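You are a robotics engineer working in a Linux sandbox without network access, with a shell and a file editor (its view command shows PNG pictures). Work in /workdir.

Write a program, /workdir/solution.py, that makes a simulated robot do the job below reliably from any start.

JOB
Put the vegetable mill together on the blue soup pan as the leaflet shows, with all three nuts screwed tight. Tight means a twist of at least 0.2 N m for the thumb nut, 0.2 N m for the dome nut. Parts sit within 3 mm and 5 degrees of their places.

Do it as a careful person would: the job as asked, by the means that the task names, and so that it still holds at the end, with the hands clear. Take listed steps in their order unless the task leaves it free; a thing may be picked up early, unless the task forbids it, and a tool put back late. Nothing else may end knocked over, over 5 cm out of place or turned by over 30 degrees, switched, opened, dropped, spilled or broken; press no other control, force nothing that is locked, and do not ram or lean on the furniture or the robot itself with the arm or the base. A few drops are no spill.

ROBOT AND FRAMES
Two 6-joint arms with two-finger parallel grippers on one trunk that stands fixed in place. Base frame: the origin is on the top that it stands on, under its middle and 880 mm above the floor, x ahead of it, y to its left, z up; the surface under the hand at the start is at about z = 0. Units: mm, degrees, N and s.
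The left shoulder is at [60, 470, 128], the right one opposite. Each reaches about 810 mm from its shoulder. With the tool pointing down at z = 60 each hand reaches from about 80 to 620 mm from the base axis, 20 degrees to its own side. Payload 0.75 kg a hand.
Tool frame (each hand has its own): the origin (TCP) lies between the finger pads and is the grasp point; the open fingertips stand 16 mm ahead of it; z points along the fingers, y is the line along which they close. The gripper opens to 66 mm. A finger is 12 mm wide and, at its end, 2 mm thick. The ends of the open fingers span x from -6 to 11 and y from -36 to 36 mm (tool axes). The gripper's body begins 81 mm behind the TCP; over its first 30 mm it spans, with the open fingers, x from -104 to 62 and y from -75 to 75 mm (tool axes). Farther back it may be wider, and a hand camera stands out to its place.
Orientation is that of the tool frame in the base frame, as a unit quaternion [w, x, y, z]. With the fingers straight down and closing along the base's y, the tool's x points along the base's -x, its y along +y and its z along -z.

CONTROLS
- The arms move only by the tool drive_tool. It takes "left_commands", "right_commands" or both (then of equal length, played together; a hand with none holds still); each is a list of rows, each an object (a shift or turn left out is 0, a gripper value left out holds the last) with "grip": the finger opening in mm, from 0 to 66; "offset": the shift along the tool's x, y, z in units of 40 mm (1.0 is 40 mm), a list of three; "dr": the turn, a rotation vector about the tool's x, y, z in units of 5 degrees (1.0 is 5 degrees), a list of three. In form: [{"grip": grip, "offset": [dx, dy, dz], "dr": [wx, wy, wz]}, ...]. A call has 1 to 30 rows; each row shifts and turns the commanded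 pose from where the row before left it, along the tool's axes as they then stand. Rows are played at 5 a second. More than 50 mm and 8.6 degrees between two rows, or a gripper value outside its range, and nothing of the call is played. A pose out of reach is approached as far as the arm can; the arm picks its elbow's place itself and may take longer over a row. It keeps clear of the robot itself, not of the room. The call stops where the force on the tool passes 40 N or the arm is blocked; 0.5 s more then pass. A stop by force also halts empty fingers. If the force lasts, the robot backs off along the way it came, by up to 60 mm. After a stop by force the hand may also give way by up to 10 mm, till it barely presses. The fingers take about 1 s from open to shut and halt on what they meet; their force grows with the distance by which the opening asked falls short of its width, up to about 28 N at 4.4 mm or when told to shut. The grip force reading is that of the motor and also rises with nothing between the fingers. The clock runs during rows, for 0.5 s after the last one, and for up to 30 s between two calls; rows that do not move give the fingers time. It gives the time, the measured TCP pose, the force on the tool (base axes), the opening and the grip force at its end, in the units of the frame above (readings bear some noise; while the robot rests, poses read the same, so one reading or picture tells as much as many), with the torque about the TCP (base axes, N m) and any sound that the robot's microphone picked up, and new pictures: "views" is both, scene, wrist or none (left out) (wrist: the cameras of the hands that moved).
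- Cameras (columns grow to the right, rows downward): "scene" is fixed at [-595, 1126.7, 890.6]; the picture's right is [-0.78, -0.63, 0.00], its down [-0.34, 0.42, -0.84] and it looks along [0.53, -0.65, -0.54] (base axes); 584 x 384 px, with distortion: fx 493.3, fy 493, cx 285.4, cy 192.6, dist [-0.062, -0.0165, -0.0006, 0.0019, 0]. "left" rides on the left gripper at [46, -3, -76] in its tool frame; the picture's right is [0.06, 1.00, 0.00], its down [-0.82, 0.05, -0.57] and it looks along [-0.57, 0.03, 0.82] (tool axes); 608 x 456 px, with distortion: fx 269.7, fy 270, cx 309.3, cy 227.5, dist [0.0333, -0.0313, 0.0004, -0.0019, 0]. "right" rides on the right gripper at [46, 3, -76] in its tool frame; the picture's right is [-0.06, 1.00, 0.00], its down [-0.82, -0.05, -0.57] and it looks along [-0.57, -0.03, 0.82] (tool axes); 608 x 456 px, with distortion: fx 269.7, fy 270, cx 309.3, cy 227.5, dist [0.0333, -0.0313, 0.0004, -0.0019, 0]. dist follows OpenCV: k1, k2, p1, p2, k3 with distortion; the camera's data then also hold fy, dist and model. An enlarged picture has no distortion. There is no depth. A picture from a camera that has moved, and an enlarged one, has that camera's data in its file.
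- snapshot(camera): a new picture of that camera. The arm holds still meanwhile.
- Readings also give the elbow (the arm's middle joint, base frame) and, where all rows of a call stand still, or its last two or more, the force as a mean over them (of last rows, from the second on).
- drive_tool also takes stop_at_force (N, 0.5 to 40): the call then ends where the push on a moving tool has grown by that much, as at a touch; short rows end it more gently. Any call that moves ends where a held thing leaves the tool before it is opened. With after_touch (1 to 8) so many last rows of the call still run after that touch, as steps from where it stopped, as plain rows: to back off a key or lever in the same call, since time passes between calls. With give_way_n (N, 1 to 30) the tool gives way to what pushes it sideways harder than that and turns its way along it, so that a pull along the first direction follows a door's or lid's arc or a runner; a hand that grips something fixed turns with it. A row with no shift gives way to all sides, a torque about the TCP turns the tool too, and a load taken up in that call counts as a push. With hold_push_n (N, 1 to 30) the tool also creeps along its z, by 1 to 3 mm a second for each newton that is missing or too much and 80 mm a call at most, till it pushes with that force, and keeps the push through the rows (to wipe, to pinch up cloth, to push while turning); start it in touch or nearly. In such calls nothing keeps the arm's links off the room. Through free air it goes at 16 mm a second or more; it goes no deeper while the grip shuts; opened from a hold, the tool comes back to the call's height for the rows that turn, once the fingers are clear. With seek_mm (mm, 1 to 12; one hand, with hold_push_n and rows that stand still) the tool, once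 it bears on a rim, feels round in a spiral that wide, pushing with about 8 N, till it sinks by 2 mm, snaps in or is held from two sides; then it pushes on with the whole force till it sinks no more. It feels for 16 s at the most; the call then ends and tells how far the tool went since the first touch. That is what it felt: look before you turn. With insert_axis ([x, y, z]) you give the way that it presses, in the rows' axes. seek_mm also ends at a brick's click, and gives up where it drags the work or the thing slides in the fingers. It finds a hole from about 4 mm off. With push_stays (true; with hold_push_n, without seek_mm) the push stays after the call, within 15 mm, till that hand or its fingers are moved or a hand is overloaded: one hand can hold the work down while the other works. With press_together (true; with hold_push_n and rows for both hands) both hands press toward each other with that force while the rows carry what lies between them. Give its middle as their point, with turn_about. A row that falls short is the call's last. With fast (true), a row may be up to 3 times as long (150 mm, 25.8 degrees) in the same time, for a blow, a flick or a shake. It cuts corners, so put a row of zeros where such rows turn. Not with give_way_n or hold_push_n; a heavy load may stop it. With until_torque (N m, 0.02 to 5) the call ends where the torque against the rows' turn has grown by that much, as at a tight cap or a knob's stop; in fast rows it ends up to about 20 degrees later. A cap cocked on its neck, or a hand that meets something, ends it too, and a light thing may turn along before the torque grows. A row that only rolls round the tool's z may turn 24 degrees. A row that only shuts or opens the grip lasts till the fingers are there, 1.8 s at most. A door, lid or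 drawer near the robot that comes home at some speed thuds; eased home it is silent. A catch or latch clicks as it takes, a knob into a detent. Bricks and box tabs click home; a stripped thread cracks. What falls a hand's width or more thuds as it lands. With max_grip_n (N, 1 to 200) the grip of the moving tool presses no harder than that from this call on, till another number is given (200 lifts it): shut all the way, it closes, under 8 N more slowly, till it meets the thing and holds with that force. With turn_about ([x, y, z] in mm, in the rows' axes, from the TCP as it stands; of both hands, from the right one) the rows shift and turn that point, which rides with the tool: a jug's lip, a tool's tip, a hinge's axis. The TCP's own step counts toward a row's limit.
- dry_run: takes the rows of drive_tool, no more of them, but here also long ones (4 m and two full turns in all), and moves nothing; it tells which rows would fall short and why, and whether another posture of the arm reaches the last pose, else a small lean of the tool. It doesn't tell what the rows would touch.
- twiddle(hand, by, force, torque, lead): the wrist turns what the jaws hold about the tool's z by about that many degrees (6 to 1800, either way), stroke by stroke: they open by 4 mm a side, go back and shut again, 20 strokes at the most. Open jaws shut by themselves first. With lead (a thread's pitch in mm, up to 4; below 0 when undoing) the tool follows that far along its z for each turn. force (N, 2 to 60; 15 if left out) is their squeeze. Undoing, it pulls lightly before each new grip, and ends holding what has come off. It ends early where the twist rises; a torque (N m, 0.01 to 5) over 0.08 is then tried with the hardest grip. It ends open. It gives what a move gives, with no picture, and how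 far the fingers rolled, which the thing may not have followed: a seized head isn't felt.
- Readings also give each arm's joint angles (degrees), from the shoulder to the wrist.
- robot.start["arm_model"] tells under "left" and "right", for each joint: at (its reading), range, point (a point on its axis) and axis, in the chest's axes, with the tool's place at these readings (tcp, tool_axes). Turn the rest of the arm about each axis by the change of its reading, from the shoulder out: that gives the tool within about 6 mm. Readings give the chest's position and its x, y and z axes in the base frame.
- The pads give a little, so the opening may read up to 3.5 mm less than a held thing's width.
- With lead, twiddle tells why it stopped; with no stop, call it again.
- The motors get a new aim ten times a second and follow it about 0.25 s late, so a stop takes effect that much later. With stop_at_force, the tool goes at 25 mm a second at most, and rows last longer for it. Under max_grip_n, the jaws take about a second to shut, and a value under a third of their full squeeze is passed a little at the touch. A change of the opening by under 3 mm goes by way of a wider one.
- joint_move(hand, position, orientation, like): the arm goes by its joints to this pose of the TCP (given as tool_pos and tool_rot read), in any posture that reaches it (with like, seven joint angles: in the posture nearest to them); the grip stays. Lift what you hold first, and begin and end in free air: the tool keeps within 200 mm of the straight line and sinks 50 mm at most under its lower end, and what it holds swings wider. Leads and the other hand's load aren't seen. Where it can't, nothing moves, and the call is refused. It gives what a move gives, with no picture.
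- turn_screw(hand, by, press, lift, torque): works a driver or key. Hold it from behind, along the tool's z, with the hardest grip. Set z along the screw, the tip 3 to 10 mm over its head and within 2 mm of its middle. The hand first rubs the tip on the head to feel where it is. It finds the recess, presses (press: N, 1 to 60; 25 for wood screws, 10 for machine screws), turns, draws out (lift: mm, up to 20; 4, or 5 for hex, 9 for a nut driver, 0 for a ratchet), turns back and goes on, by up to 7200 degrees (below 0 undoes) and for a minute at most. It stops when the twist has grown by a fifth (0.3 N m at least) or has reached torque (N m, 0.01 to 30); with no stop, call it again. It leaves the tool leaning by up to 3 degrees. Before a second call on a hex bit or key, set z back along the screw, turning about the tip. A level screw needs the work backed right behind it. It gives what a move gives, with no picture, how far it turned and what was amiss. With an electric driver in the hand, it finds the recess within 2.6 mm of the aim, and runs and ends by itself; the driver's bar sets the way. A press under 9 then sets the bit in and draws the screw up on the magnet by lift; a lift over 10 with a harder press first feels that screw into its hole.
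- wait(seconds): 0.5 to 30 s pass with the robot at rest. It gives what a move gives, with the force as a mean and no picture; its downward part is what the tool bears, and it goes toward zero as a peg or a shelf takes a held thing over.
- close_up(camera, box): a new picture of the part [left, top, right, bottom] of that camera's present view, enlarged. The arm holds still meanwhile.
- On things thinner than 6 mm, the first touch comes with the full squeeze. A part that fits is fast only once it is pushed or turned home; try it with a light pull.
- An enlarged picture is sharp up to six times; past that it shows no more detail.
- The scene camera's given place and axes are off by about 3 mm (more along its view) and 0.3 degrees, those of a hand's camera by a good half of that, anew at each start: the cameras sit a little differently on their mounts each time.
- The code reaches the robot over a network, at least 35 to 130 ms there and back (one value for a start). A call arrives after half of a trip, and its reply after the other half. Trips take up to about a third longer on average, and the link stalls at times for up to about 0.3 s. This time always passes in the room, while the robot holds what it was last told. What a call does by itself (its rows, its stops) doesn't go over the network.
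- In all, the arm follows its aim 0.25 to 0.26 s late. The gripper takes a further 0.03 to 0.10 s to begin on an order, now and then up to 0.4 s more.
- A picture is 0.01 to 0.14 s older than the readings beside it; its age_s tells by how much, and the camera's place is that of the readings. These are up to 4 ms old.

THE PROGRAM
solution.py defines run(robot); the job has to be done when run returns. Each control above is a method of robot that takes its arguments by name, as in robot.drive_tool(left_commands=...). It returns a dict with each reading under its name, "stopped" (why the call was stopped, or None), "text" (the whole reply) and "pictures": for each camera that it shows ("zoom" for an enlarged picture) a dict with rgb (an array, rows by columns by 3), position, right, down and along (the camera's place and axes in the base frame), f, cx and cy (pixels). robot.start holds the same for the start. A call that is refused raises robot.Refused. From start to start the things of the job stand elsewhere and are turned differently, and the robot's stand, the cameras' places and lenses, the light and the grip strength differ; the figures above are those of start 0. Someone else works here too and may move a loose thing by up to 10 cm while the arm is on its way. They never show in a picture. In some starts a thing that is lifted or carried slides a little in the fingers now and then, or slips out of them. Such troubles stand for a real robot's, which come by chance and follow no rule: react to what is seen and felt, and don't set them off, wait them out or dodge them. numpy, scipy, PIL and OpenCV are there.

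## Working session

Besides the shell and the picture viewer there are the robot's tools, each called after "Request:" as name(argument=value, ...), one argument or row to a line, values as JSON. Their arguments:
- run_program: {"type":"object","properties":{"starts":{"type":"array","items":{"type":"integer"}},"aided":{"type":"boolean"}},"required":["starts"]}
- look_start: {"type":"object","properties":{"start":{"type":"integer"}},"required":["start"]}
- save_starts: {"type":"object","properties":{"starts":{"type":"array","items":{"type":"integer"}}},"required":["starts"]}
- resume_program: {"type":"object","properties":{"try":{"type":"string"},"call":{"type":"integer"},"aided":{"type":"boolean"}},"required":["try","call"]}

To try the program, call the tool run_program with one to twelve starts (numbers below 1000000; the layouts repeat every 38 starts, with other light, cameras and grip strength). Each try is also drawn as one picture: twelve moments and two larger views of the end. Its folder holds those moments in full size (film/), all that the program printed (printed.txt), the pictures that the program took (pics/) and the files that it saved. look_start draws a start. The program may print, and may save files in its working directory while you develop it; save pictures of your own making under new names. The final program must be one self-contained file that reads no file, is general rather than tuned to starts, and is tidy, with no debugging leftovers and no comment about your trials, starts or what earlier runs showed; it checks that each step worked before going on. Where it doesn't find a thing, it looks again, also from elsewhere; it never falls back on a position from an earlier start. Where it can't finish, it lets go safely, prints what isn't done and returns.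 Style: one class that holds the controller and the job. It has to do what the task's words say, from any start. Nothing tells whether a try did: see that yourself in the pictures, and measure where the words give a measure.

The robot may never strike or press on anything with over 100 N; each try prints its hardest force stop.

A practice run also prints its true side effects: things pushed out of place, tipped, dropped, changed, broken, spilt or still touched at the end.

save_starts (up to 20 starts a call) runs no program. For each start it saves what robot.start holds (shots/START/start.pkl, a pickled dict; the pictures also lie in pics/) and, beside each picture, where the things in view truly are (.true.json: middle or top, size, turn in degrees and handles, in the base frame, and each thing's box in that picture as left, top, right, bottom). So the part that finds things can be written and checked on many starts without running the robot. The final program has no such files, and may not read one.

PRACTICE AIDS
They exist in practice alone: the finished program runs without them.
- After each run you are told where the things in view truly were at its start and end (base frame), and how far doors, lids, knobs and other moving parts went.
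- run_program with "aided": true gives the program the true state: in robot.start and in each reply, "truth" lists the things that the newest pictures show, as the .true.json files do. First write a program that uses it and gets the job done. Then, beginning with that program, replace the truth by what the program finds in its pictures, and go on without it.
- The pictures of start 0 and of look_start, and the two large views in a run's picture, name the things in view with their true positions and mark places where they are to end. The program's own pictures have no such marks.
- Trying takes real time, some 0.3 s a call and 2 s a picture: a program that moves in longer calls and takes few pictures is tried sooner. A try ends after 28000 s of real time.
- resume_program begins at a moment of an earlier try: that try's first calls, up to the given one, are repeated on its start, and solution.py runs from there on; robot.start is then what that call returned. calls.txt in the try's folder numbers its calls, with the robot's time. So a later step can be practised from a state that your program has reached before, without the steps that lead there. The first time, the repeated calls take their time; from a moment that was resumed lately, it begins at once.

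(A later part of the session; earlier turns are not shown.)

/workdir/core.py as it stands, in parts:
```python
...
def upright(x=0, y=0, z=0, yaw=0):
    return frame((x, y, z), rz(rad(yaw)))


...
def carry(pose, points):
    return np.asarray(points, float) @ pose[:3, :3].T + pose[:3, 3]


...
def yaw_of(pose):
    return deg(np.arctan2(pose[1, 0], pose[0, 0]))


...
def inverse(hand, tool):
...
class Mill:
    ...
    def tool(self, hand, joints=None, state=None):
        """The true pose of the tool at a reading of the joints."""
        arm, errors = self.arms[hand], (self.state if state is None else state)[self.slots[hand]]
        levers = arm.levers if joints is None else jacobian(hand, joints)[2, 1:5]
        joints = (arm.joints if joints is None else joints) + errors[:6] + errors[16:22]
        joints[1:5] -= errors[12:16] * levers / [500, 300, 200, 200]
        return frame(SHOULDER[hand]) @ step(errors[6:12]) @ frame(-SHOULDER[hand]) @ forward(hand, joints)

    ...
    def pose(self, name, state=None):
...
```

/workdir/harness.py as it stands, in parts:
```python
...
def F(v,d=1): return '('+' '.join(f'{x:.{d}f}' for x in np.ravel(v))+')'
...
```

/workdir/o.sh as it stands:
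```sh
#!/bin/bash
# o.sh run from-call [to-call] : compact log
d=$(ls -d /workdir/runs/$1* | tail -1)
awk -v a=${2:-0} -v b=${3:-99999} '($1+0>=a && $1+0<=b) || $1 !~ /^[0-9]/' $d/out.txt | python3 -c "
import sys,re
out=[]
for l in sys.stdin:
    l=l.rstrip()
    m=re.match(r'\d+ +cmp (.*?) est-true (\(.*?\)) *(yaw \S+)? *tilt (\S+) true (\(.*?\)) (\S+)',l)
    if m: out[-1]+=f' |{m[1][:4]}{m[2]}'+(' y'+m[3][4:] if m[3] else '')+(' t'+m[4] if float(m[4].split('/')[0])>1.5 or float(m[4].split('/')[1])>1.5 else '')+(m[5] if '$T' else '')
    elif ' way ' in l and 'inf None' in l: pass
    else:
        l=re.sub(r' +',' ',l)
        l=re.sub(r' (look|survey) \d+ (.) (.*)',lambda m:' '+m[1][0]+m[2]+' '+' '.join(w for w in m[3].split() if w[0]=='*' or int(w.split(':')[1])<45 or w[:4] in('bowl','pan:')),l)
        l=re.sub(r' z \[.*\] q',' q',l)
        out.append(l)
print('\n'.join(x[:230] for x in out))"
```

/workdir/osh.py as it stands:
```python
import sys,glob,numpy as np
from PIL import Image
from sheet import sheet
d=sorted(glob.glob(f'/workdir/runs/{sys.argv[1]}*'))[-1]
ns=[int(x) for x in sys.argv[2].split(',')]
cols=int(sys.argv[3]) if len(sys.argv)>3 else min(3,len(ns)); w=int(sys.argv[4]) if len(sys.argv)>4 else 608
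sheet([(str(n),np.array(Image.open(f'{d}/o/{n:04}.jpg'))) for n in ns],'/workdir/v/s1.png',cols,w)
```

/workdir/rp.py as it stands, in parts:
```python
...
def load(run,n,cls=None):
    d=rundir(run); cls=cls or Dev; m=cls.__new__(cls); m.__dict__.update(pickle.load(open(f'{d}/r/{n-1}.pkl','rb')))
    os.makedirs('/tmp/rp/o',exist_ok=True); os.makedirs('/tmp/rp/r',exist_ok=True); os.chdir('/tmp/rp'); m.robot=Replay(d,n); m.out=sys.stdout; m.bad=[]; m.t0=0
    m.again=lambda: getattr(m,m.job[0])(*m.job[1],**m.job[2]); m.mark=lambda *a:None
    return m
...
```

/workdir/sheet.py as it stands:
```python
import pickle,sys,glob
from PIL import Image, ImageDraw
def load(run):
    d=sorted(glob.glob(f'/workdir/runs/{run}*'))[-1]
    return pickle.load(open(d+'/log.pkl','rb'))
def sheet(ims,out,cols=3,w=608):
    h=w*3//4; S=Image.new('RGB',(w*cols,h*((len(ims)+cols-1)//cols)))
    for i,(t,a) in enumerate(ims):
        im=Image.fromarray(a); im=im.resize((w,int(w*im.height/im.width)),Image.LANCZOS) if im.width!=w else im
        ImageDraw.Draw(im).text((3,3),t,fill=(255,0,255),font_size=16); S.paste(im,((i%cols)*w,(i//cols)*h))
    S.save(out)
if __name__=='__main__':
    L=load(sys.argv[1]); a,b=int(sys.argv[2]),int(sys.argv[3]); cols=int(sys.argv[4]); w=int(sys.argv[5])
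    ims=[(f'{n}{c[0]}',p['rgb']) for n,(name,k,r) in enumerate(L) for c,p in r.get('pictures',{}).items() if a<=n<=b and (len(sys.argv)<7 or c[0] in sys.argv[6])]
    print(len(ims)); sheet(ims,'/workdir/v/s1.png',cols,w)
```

Request:
resume_program(
  try="032_start0",
  call=633,
  aided=true,
)

```text
start 0: the program ran to its end; ended at 1219 s after 257 calls; force stops 0; side effects: none; picture: runs/033_start0/film.png
truly, at the start (base frame, mm): enamel soup pan middle [360.0, 220.0, 43.0], turned -90.0 degrees; mill bowl middle [313.0, 549.0, 47.0], turned -154.0 degrees; sieve disc middle [288.0, 20.0, 18.0], turned 90.0 degrees; mill paddle middle [432.0, 20.0, 62.0], turned 90.0 degrees; mill spring middle [475.0, -138.0, 29.0], turned 90.0 degrees; cross bar middle [360.0, -83.0, 25.0], turned 0.0 degrees; mill crank middle [88.0, -71.0, 25.0], turned -55.0 degrees; thumb nut middle [428.0, -138.0, 17.0], turned 90.0 degrees; thumb nut middle [380.0, -138.0, 17.0], turned 90.0 degrees; dome nut middle [242.0, -132.0, 19.0], turned -36.0 degrees; mill parts board middle [360.0, -38.0, 13.0], turned -90.0 degrees; switch middle [552.0, -232.0, 22.0], turned to -7.0 degrees (shut -7.0, open 7.0); vegetable mill leaflet middle [322.0, -421.0, 133.0], turned -96.0 degrees; lid middle [669.0, -220.0, 120.0], turned to -0.0 degrees (shut 0.0, open 88.0); switch middle [614.0, 242.0, 20.0], turned to -7.0 degrees (shut -7.0, open 7.0); reamer middle [670.0, 40.0, 171.0], turned to 0.0 degrees (shut 0.0, open 90.0)
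truly, at the end (base frame, mm): enamel soup pan middle [360.0, 220.0, 43.0], turned -90.0 degrees; mill bowl middle [405.0, 216.0, 120.0], turned 86.0 degrees; sieve disc middle [362.0, 220.0, 85.0], turned 116.0 degrees; mill paddle middle [363.0, 220.0, 131.0], turned -109.0 degrees; mill spring middle [362.0, 220.0, 126.0], turned 5.0 degrees; cross bar middle [362.0, 220.0, 151.0], turned 86.0 degrees; mill crank middle [354.0, 187.0, 182.0], turned -105.0 degrees; thumb nut middle [353.0, 112.0, 163.0], turned -74.0 degrees; thumb nut middle [370.0, 327.0, 163.0], turned -60.0 degrees; dome nut middle [362.0, 220.0, 181.0], turned 79.0 degrees; mill parts board middle [360.0, -38.0, 13.0], turned -90.0 degrees; third upper bench drawer from the left middle [163.0, 33.0, -126.0], slid to 0.0 (shut 0.0, open 405.0); switch middle [614.0, 242.0, 20.0], turned to -7.0 degrees (shut -7.0, open 7.0); reamer middle [670.0, 40.0, 171.0], turned to 0.0 degrees (shut 0.0, open 90.0); citrus press middle [641.0, 40.0, 108.0], turned -90.0 degrees
truly, parts that move: switch turns from -7 (shut) to 7 (open) degrees: -7 at the start, -7 to -7 on the way, -7 at the end; lid turns from 0 (shut) to 88 (open) degrees: -0 at the start, -0 to -0 on the way, -0 at the end; switch turns from -7 (shut) to 7 (open) degrees: -7 at the start, -7 to -7 on the way, -7 at the end; reamer turns from 0 (shut) to 90 (open) degrees: 0 at the start, 0 to 0 on the way, 0 at the end; switch turns from -7 (shut) to 7 (open) degrees: -7 at the start, -7 to -7 on the way, -7 at the end; arm turns from 80 (shut) to 0 (open) degrees: 79.9 at the start, 79.9 to 79.9 on the way, 79.9 at the end; lever turns from 0 (shut) to 85 (open) degrees: 0.1 at the start, 0.1 to 0.1 on the way, 0.1 at the end; sandwich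 press switch turns from -7 (shut) to 7 (open) degrees: -7 at the start, -7 to -7 on the way, -7 at the end
Setback: the dome does not go down.
Setback: the crank is not where it was.
Setback: the crank is not where it was.
```

```bash
cd /workdir && ./o.sh 033 | grep -v " settle "
```

```text
633 STEP fit_crank try 0 clock 836 cpu 0
634 route l (269 301 259) q (-43 -17 102 5 95 111) 0.0s
637 ll *padd:77 *bowl:80
637 ll *bowl:79 *padd:85 |bowl(5.0 2.0 1.2) y-0 |padd(3.7 2.3 0.5) y-0
638 route l (236 346 244) q (-45 -30 116 10 91 118) 0.0s
641 ll *padd:76 *bowl:81 pan:69
641 ll *bowl:83 *padd:85 |bowl(5.1 2.0 1.2) y-0 |padd(3.6 2.4 0.5) y-0
641 way crank 3.3 left (19 0 20) lean 15 (363 225 159)
642 route l (89 -68 70) q (-85 59 25 -6 109 -30) 0.1s
644 ll *cran:69 |cran(1.8 2.3 0.7) y-1
646 ll *cran:70 |cran(1.7 2.3 0.7) y-1
648 ll *cran:71 |cran(1.7 2.3 0.7) y-1
650 closed crank 19.7
652 ll *cran:75 |cran(2.3 3.2 2.6) y-1
652 INHAND crank (-0.6 -0.1 0.5 0.3 0.8 0.4)
652 route l (348 212 230) q (-50 5 84 15 92 91) 0.1s
654 ll bowl:79 *cran:73 *padd:88 |cran(4.0 1.6 1.6) y0 |padd(3.7 2.2 0.4) y-0
657 ll bowl:84 *cran:73 *padd:91
657 ll *cran:88 *padd:95 |cran(4.2 1.9 1.0) y-1 |padd(3.9 2.1 0.4) y-0
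673 SINK (0.6 -0.1 0.1 -0.1 -0.2 -0.1) 17.6/2 15.3/2 12.6/3 11.5/3 8.2/3 6.6/4 3.1/3 0.2/7 0.0/12
674 ll bowl:80 *cran:71 |cran(4.8 1.5 1.1) y-0
678 ll bowl:75 *cran:69 |cran(5.7 3.8 9.1) y-0 t6.0/6
678 seated crank True (0.1 -0.0 0.2 -0.0 5.7 -0.2)
678 STEP fasten dome try 0 clock 882 cpu 4
678 way dome 2.0 left (-4 2 24) lean 30 (364 224 170)
679 route l (219 -113 74) q (-82 41 63 27 57 124) 0.2s
681 ll *dome:67 |dome(1.0 0.6 -2.0)
683 ll *dome:60 |dome(1.0 0.5 -2.0)
685 ll *dome:65 |dome(1.0 0.5 -2.0)
688 closed dome 24.8
690 ll *dome:75 |dome(1.2 1.2 -1.0)
690 INHAND dome (-2.2 0.8 1.4 -0.6 0.8 0.1)
690 route l (366 225 232) q (-26 12 79 -27 101 -69) 0.1s
693 ll bowl:80 *dome:67 *padd:98 |dome(4.7 3.1 -1.4) t1.5/2 |padd(5.0 2.5 1.3) y0
697 ll bowl:79 *dome:63 *padd:97
697 ll *dome:82 *padd:91 |dome(4.7 2.5 -1.7) |padd(5.0 2.5 1.2) y0
705 SINK (0.9 -1.0 1.9 -0.2 0.1 0.3) 4.4/2 2.8/2 2.0/8
706 ll bowl:77 *dome:60 |dome(4.3 2.0 -2.0)
710 ll bowl:80 *dome:63 |dome(1.2 2.9 13.0) t19.3/29
710 seated dome False (-0.1 0.0 11.3 -18.8 -4.7 -0.6)
710 way dome 0.8 left (-1 -2 23) lean 15 (364 224 170)
711 route l (376 230 253) q (-34 9 75 -8 99 -1) 0.0s
713 ll bowl:72 *dome:60 |dome(-0.3 2.5 7.8) t23.0/29
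715 ll bowl:82 *dome:67 |dome(-0.8 2.6 7.5) t28.4/29
717 ll bowl:80 *dome:71 |dome(-0.9 2.5 7.6) t29.0/29
722 closed dome 24.0
724 ll bowl:81 *dome:81 |dome(-0.2 3.2 6.9) t28.5/28
724 INHAND dome (0.1 0.5 1.1 -0.1 -0.2 0.1)
724 route l (362 225 232) q (-41 -4 95 4 75 -7) 0.0s
726 ll bowl:80 *padd:75 *dome:81 |dome(5.2 2.5 -1.3) |padd(5.1 2.5 0.5) y-0 t1.6/1
729 ll bowl:54 *padd:87 *dome:82
729 ll *dome:85 *padd:74 |dome(5.3 2.4 -1.7) t1.4/2 |padd(3.8 3.7 -0.9) y-1
735 SINK (1.0 -0.5 -0.5 -0.2 -0.3 -0.0) 2.7/4 0.3/3 -0.6/6 -0.5/8
736 ll bowl:80 *dome:81 |dome(5.5 2.0 -1.5)
740 ll bowl:73 *dome:73 |dome(5.7 2.4 -1.1) t1.4/2
740 seated dome True (0.2 0.1 5.2 0.7 0.0 -0.1)
741 route l (180 400 326) q (-34 -37 103 1 115 -33) 0.0s
742 route r (273 149 206) q (83 33 76 -96 43 -76) 0.1s
745 lr bowl:51 *cran:62 nut1:0 pan:56 |cran(8.0 4.1 9.8) y-0 t7.2/7
747 lr bowl:49 *cran:66 pan:71 |cran(7.9 4.0 9.7) y-0 t7.1/7
749 lr bowl:48 *cran:69 pan:69 |cran(7.8 3.9 9.8) y-1 t7.1/7
756 route l (364 223 245) q (-40 7 78 1 96 -161) 0.0s
758 ll bowl:72 padd:0 *dome:62 |dome(5.8 2.5 -1.5) t1.9/2
760 ll bowl:71 padd:0 *dome:66 |dome(5.7 2.6 -1.5) t1.8/2
762 ll bowl:76 padd:0 *dome:69 |dome(5.7 2.6 -1.5) t1.8/2
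768 closed dome 24.3
769 roll 320 q 159 twist 0.04
772 ll padd:26 *bowl:74 *dome:62 |dome(6.2 2.2 -1.1) |bowl(6.6 2.0 1.1) y-0
772 seated dome True (-0.5 0.7 4.4 0.8 -1.2 5.3)
777 closed dome 24.3
778 roll 321 q 159 twist 0.07
781 ll padd:31 *bowl:74 *dome:66 |dome(5.9 2.1 -1.9) |bowl(5.1 2.8 0.9) y-0
781 seated dome True (0.3 0.6 3.8 -0.3 -1.9 6.2)
786 closed dome 24.7
787 roll 321 q 159 twist 0.02
790 ll cran:14 *bowl:69 *dome:71 |dome(5.4 1.2 -1.3) |bowl(4.6 0.7 1.0) y0
790 seated dome True (0.3 0.5 3.3 -1.5 -0.9 1.3)
793 closed dome 24.8
794 roll 321 q 159 twist 0.01
797 ll cran:17 *bowl:66 *dome:68 |dome(4.5 2.2 -2.0) |bowl(4.5 1.8 1.0) y0
797 seated dome True (0.7 0.5 2.6 -1.4 0.4 -0.9)
800 closed dome 24.8
801 roll 320 q 159 twist 0.07
804 ll cran:14 *bowl:72 *dome:69 |dome(4.8 1.9 -1.5) |bowl(4.6 1.0 1.0) y0
804 seated dome True (0.3 0.2 2.2 -0.6 1.2 -1.8)
807 closed dome 24.7
808 roll 320 q 160 twist 0.03
811 ll cran:19 *bowl:67 *dome:68 |dome(4.3 2.0 -1.7) |bowl(4.7 1.1 1.0) y0
811 seated dome True (0.5 -0.1 1.9 0.6 1.1 -3.2)
815 closed dome 24.1
816 roll 321 q 160 twist 0.06
819 ll cran:14 *bowl:72 *dome:70 |dome(4.6 1.5 -2.3) |bowl(4.8 1.1 1.0) y0
819 seated dome True (0.6 -0.3 1.2 0.8 1.0 0.1)
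824 closed dome 23.5
825 roll 321 q 159 twist 0.06
828 ll cran:15 *bowl:69 *dome:65 |dome(4.4 2.2 -1.9) |bowl(4.5 1.1 1.0) y0
828 seated dome True (-0.6 -0.9 0.3 1.3 -0.6 2.5)
833 closed dome 23.1
834 roll 321 q 160 twist 0.01
837 ll cran:14 *bowl:76 *dome:69 |dome(4.7 1.5 -2.1) |bowl(4.8 1.2 1.0) y0
837 seated dome True (-1.1 -0.3 -0.0 0.2 -1.4 2.3)
838 closed dome 23.5
839 roll 320 q 160 twist 0.00
842 ll cran:12 *bowl:67 padd:43 *dome:66 |dome(4.1 1.9 -2.0) |bowl(5.0 1.3 1.0) y0
842 seated dome True (-1.0 0.6 -0.0 -1.0 -1.1 -1.0)
847 closed dome 24.0
848 roll 321 q 160 twist -0.01
851 ll cran:10 *bowl:70 *dome:73 |dome(4.2 1.2 -1.9) t2.2/2 |bowl(4.9 1.2 1.0) y-0
851 seated dome True (0.0 1.4 -0.0 -2.4 0.1 -5.1)
854 closed dome 24.3
855 roll 321 q 160 twist 0.05
858 ll cran:10 *bowl:75 *dome:68 |dome(5.0 1.5 -2.1) |bowl(4.9 1.8 1.0) y0
858 seated dome True (0.7 1.2 -0.2 -2.1 1.2 -5.7)
862 closed dome 24.1
863 roll 321 q 160 twist 0.03
866 ll *bowl:73 *dome:61 |dome(4.3 2.1 -2.1) t0.3/2 |bowl(4.9 2.0 1.0) y-0
866 seated dome True (0.3 -0.1 -0.5 -0.3 1.5 5.2)
869 closed dome 24.7
870 roll 321 q 160 twist 0.01
873 ll cran:18 *bowl:65 *dome:64 |dome(4.8 1.8 -2.4) |bowl(5.0 2.0 1.0) y-1
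873 seated dome True (0.8 -0.5 -1.0 0.5 1.6 -2.1)
876 TROUBLE the dome does not go down @ ['fasten', 'screw']
880 STEP fasten dome try 1 clock 1207 cpu 19
880 seated dome True (0.8 -0.5 -1.0 0.5 1.6 -2.1)
881 route l (180 400 326) q (-34 -37 103 1 115 -33) 0.0s
882 route r (265 160 207) q (85 36 71 -92 46 -79) 0.0s
884 lr bowl:50 padd:44 *cran:31 pan:69 |cran(4.2 2.2 4.9) y-49 t6.9/2
884 TROUBLE the crank is not where it was @ ['fasten', 'hold_crank', 'reach', 'expect']
884 STEP fasten dome try 2 clock 1214 cpu 20
884 seated dome True (0.9 -0.5 -0.9 0.6 1.0 -3.2)
885 route r (265 160 207) q (85 35 71 -92 46 -79) 0.0s
887 lr bowl:57 padd:37 *cran:25 pan:63 |cran(4.3 2.1 4.8) y-49 t6.9/2
887 TROUBLE the crank is not where it was @ ['fasten', 'hold_crank', 'reach', 'expect']
887 STEP fasten dome try 3 clock 1217 cpu 20
887 seated dome True (1.0 -0.5 -0.8 0.5 0.9 -4.1)
888 route r (265 160 207) q (85 35 71 -92 46 -79) 0.0s
890 lr bowl:54 padd:41 *cran:28 pan:62 |cran(4.4 2.1 4.8) y-49 t6.9/2
890 TROUBLE the crank is not where it was @ ['fasten', 'hold_crank', 'reach', 'expect']
890 END clock 1219 cpu 21
 bowl (-1.1 -1.5 0.7 -0.2 0.2 -4.2)
 disc (1.5 -0.5 -0.1 0.0 0.3 -3.2)
 paddle (-0.8 -1.0 -0.7 -0.3 1.9 4.0)
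 spring (-0.4 -0.1 0.5 -0.2 0.1 0.6)
 bar (0.9 -0.2 -0.7 -1.0 -0.3 -0.1)
 nut 1 (0.3 0.0 -0.3 0.1 -0.2 4.9)
 nut 2 (-0.3 -0.2 -0.2 -0.2 0.8 4.4)
 crank (-1.0 0.3 1.3 -0.2 5.6 -0.3)
 dome (1.0 -0.5 -0.7 0.5 0.6 -4.8)
```

```bash
cd /workdir && python3 osh.py 033 749,758,772,781,790,797,828,837,851 3 560; grep -n "settle" runs/033_start0/out.txt | sed -n '13,16p'
```

```text
133:785   settle 4 (1.0 -1.0 -0.2 0.1 -0.0 -0.1)
140:792   settle 2 (-0.4 0.9 1.3 -0.1 -0.5 0.1)
147:799   settle 2 (-0.1 0.8 1.1 -0.2 -0.2 -0.1)
154:806   settle 2 (-0.7 0.7 1.3 -0.4 -0.3 0.2)
```

View /workdir/v/s1.png

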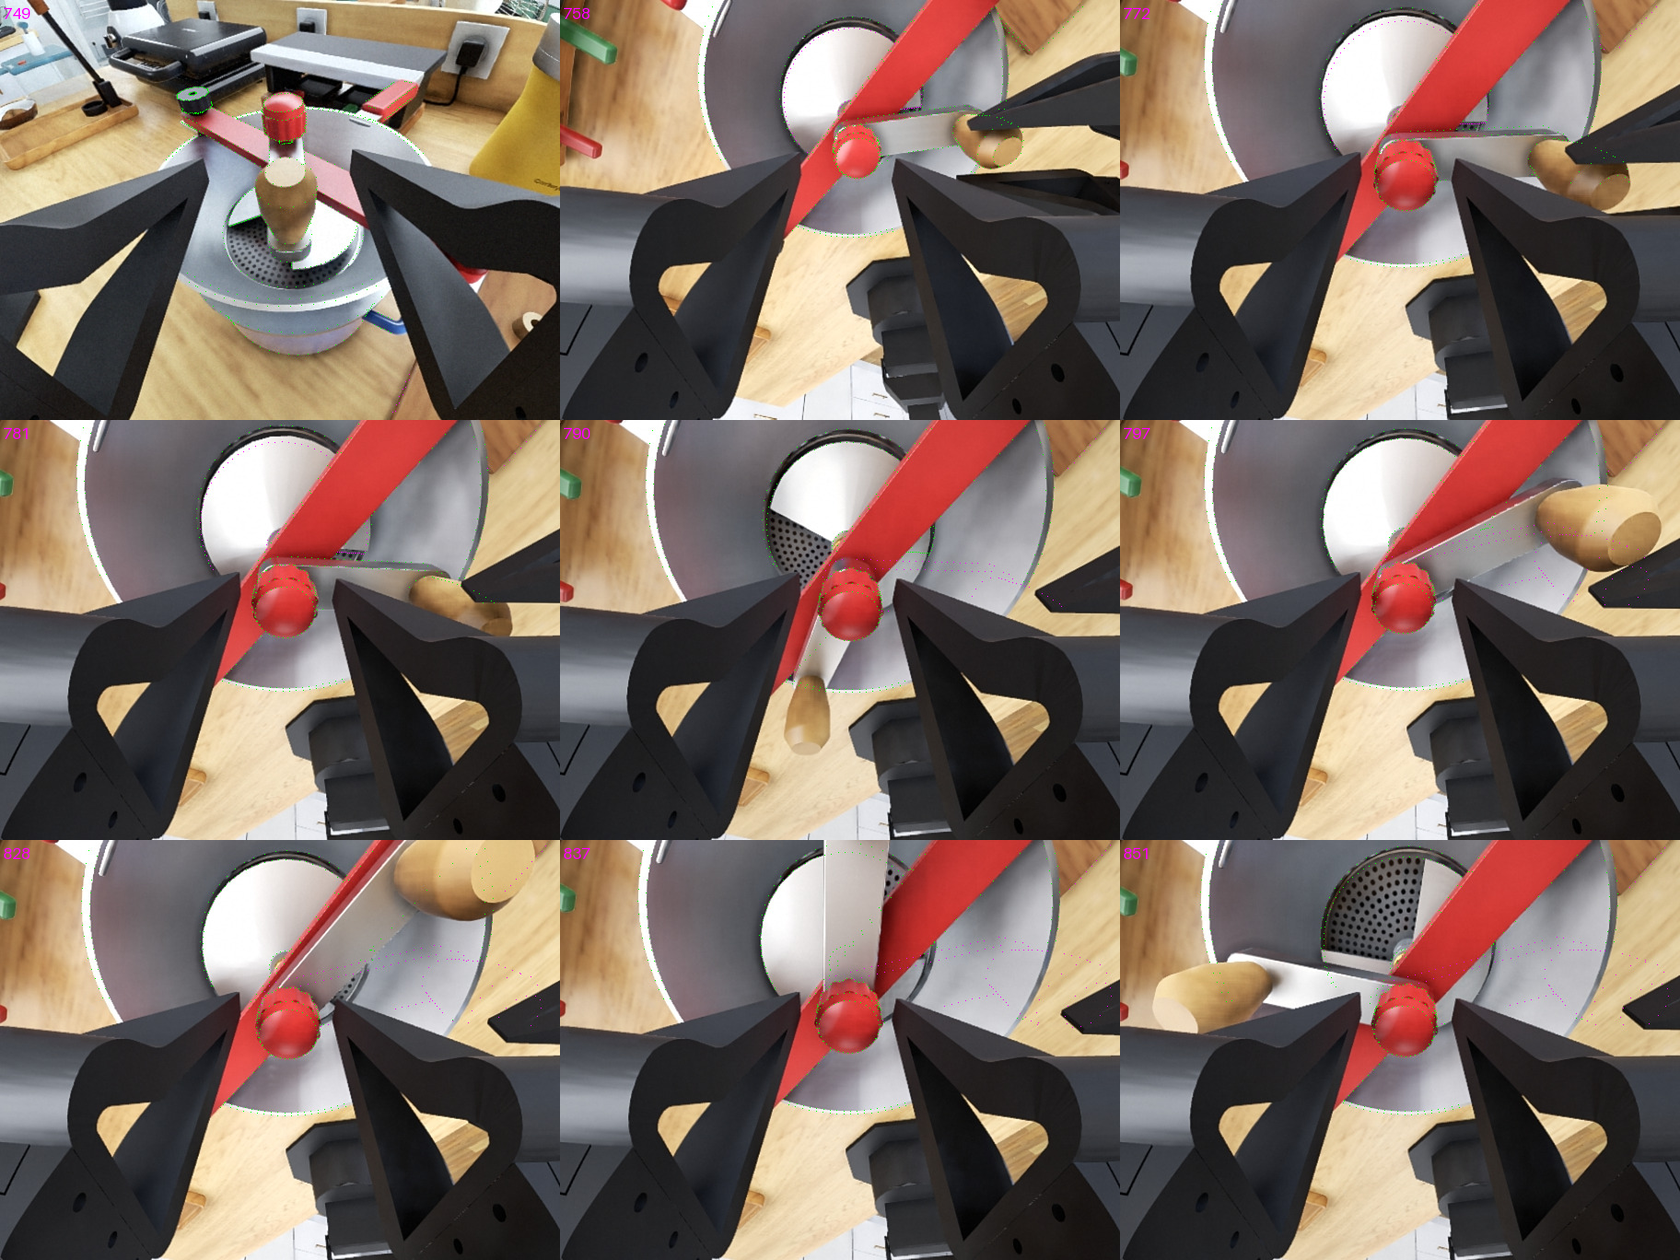

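```bash
cd /workdir && ls runs/033_start0/film; grep -n " settle\| TEXT" runs/033_start0/out.txt | sed -n '9,12p'; python3 - <<'E'
from rp import *
for n in (749,758,772,781,790,797):
    m=load('033',n); a=m.arms['right']; T=m.tool('right'); P=upright(*m.pose('paddle')[:3,3],yaw_of(m.pose('crank')))
    print(n,F(carry(inv(P),T[:3,3])),F(deg(a.joints)),F(deg(inverse('right',a.command)-a.joints),2),a.opening,m.f_right)
E
```

```text
00_0s.png
01_40s.png
02_84s.png
03_144s.png
04_203s.png
05_289s.png
06_404s.png
07_570s.png
08_740s.png
09_913s.png
10_1071s.png
11_1219s.png
96:730   settle 1 (-0.1 0.1 0.5 -0.0 0.1 0.0)
111:754   settle 4 (-0.2 0.1 -4.0 -0.1 0.1 0.0)
119:767   settle 4 (-0.9 -1.3 2.6 -0.2 -0.2 -0.0)
126:776   settle 4 (1.0 -0.2 1.2 -0.3 -0.2 0.0)
749 (80.2 -0.2 116.0) (80.3 39.5 66.0 -92.1 39.8 -81.1) (0.01 -0.12 0.32 -0.45 0.05 0.94) 56.4 [ -3.2 -10.9   1. ]
758 (71.2 1.1 117.2) (79.8 41.1 63.2 -91.3 39.9 -82.6) (0.09 -2.41 0.56 -0.27 0.07 0.77) 27.4 [ 0.7  1.6 -2.4]
772 (71.1 1.5 125.3) (79.8 40.7 62.9 -91.3 40.0 -82.5) (0.10 -1.98 0.91 -0.24 -0.05 0.68) 27.4 [ 0.9  1.7 -1.6]
781 (69.6 7.5 128.5) (79.8 40.4 62.8 -91.1 40.0 -82.7) (0.07 -1.69 0.94 -0.42 -0.11 0.89) 27.4 [-0.4  2.4 -0.9]
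790 (69.1 15.5 130.7) (79.8 40.2 62.9 -91.3 40.1 -82.6) (0.08 -1.53 0.90 -0.24 -0.12 0.74) 27.4 [ 0.4  1.8 -0.7]
797 (69.2 12.0 132.2) (79.8 40.1 62.9 -91.4 40.0 -82.5) (0.08 -1.41 0.89 -0.18 -0.10 0.64) 27.4 [ 0.4  1.2 -0.5]
```

View /workdir/runs/033_start0/film.png

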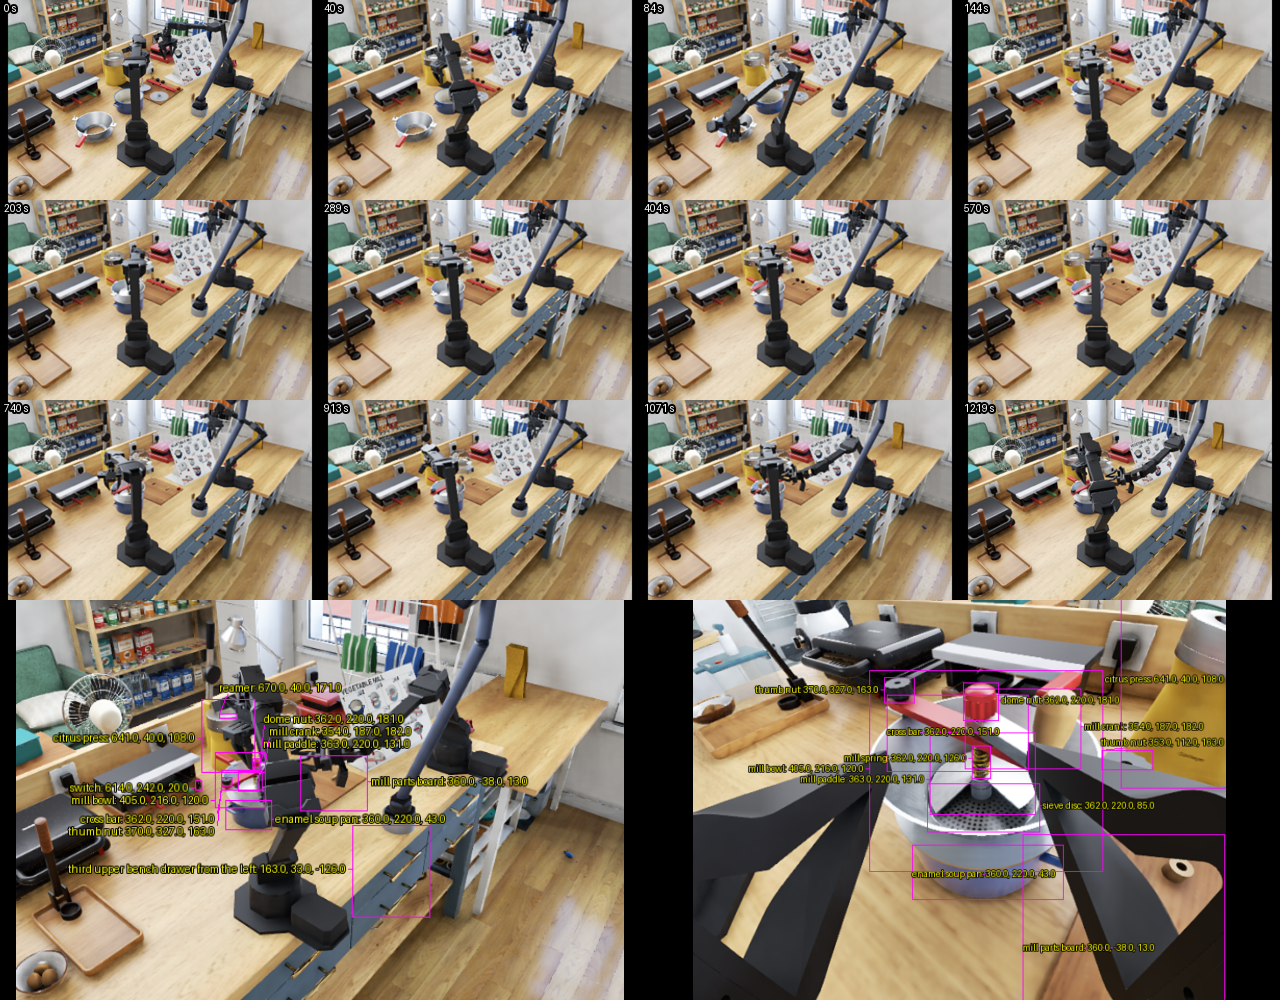

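```bash
cd /workdir && python3 - <<'E'
import numpy as np
from PIL import Image
from sheet import sheet
def crop(run,n,box): return (str(n),np.array(Image.open(f'runs/{run}/o/{n:04}.jpg').crop(box).resize((608,456),Image.BICUBIC)))
r='033_start0'
sheet([crop(r,685,(230,130,390,250)),crop(r,697,(130,60,490,330)),crop(r,729,(130,60,490,330)),crop(r,749,(260,85,360,160)),crop(r,772,(230,130,390,250)),crop(r,710,(230,100,390,220))],'v/s1.png',3,608)
E
```

```text
(no output)
```

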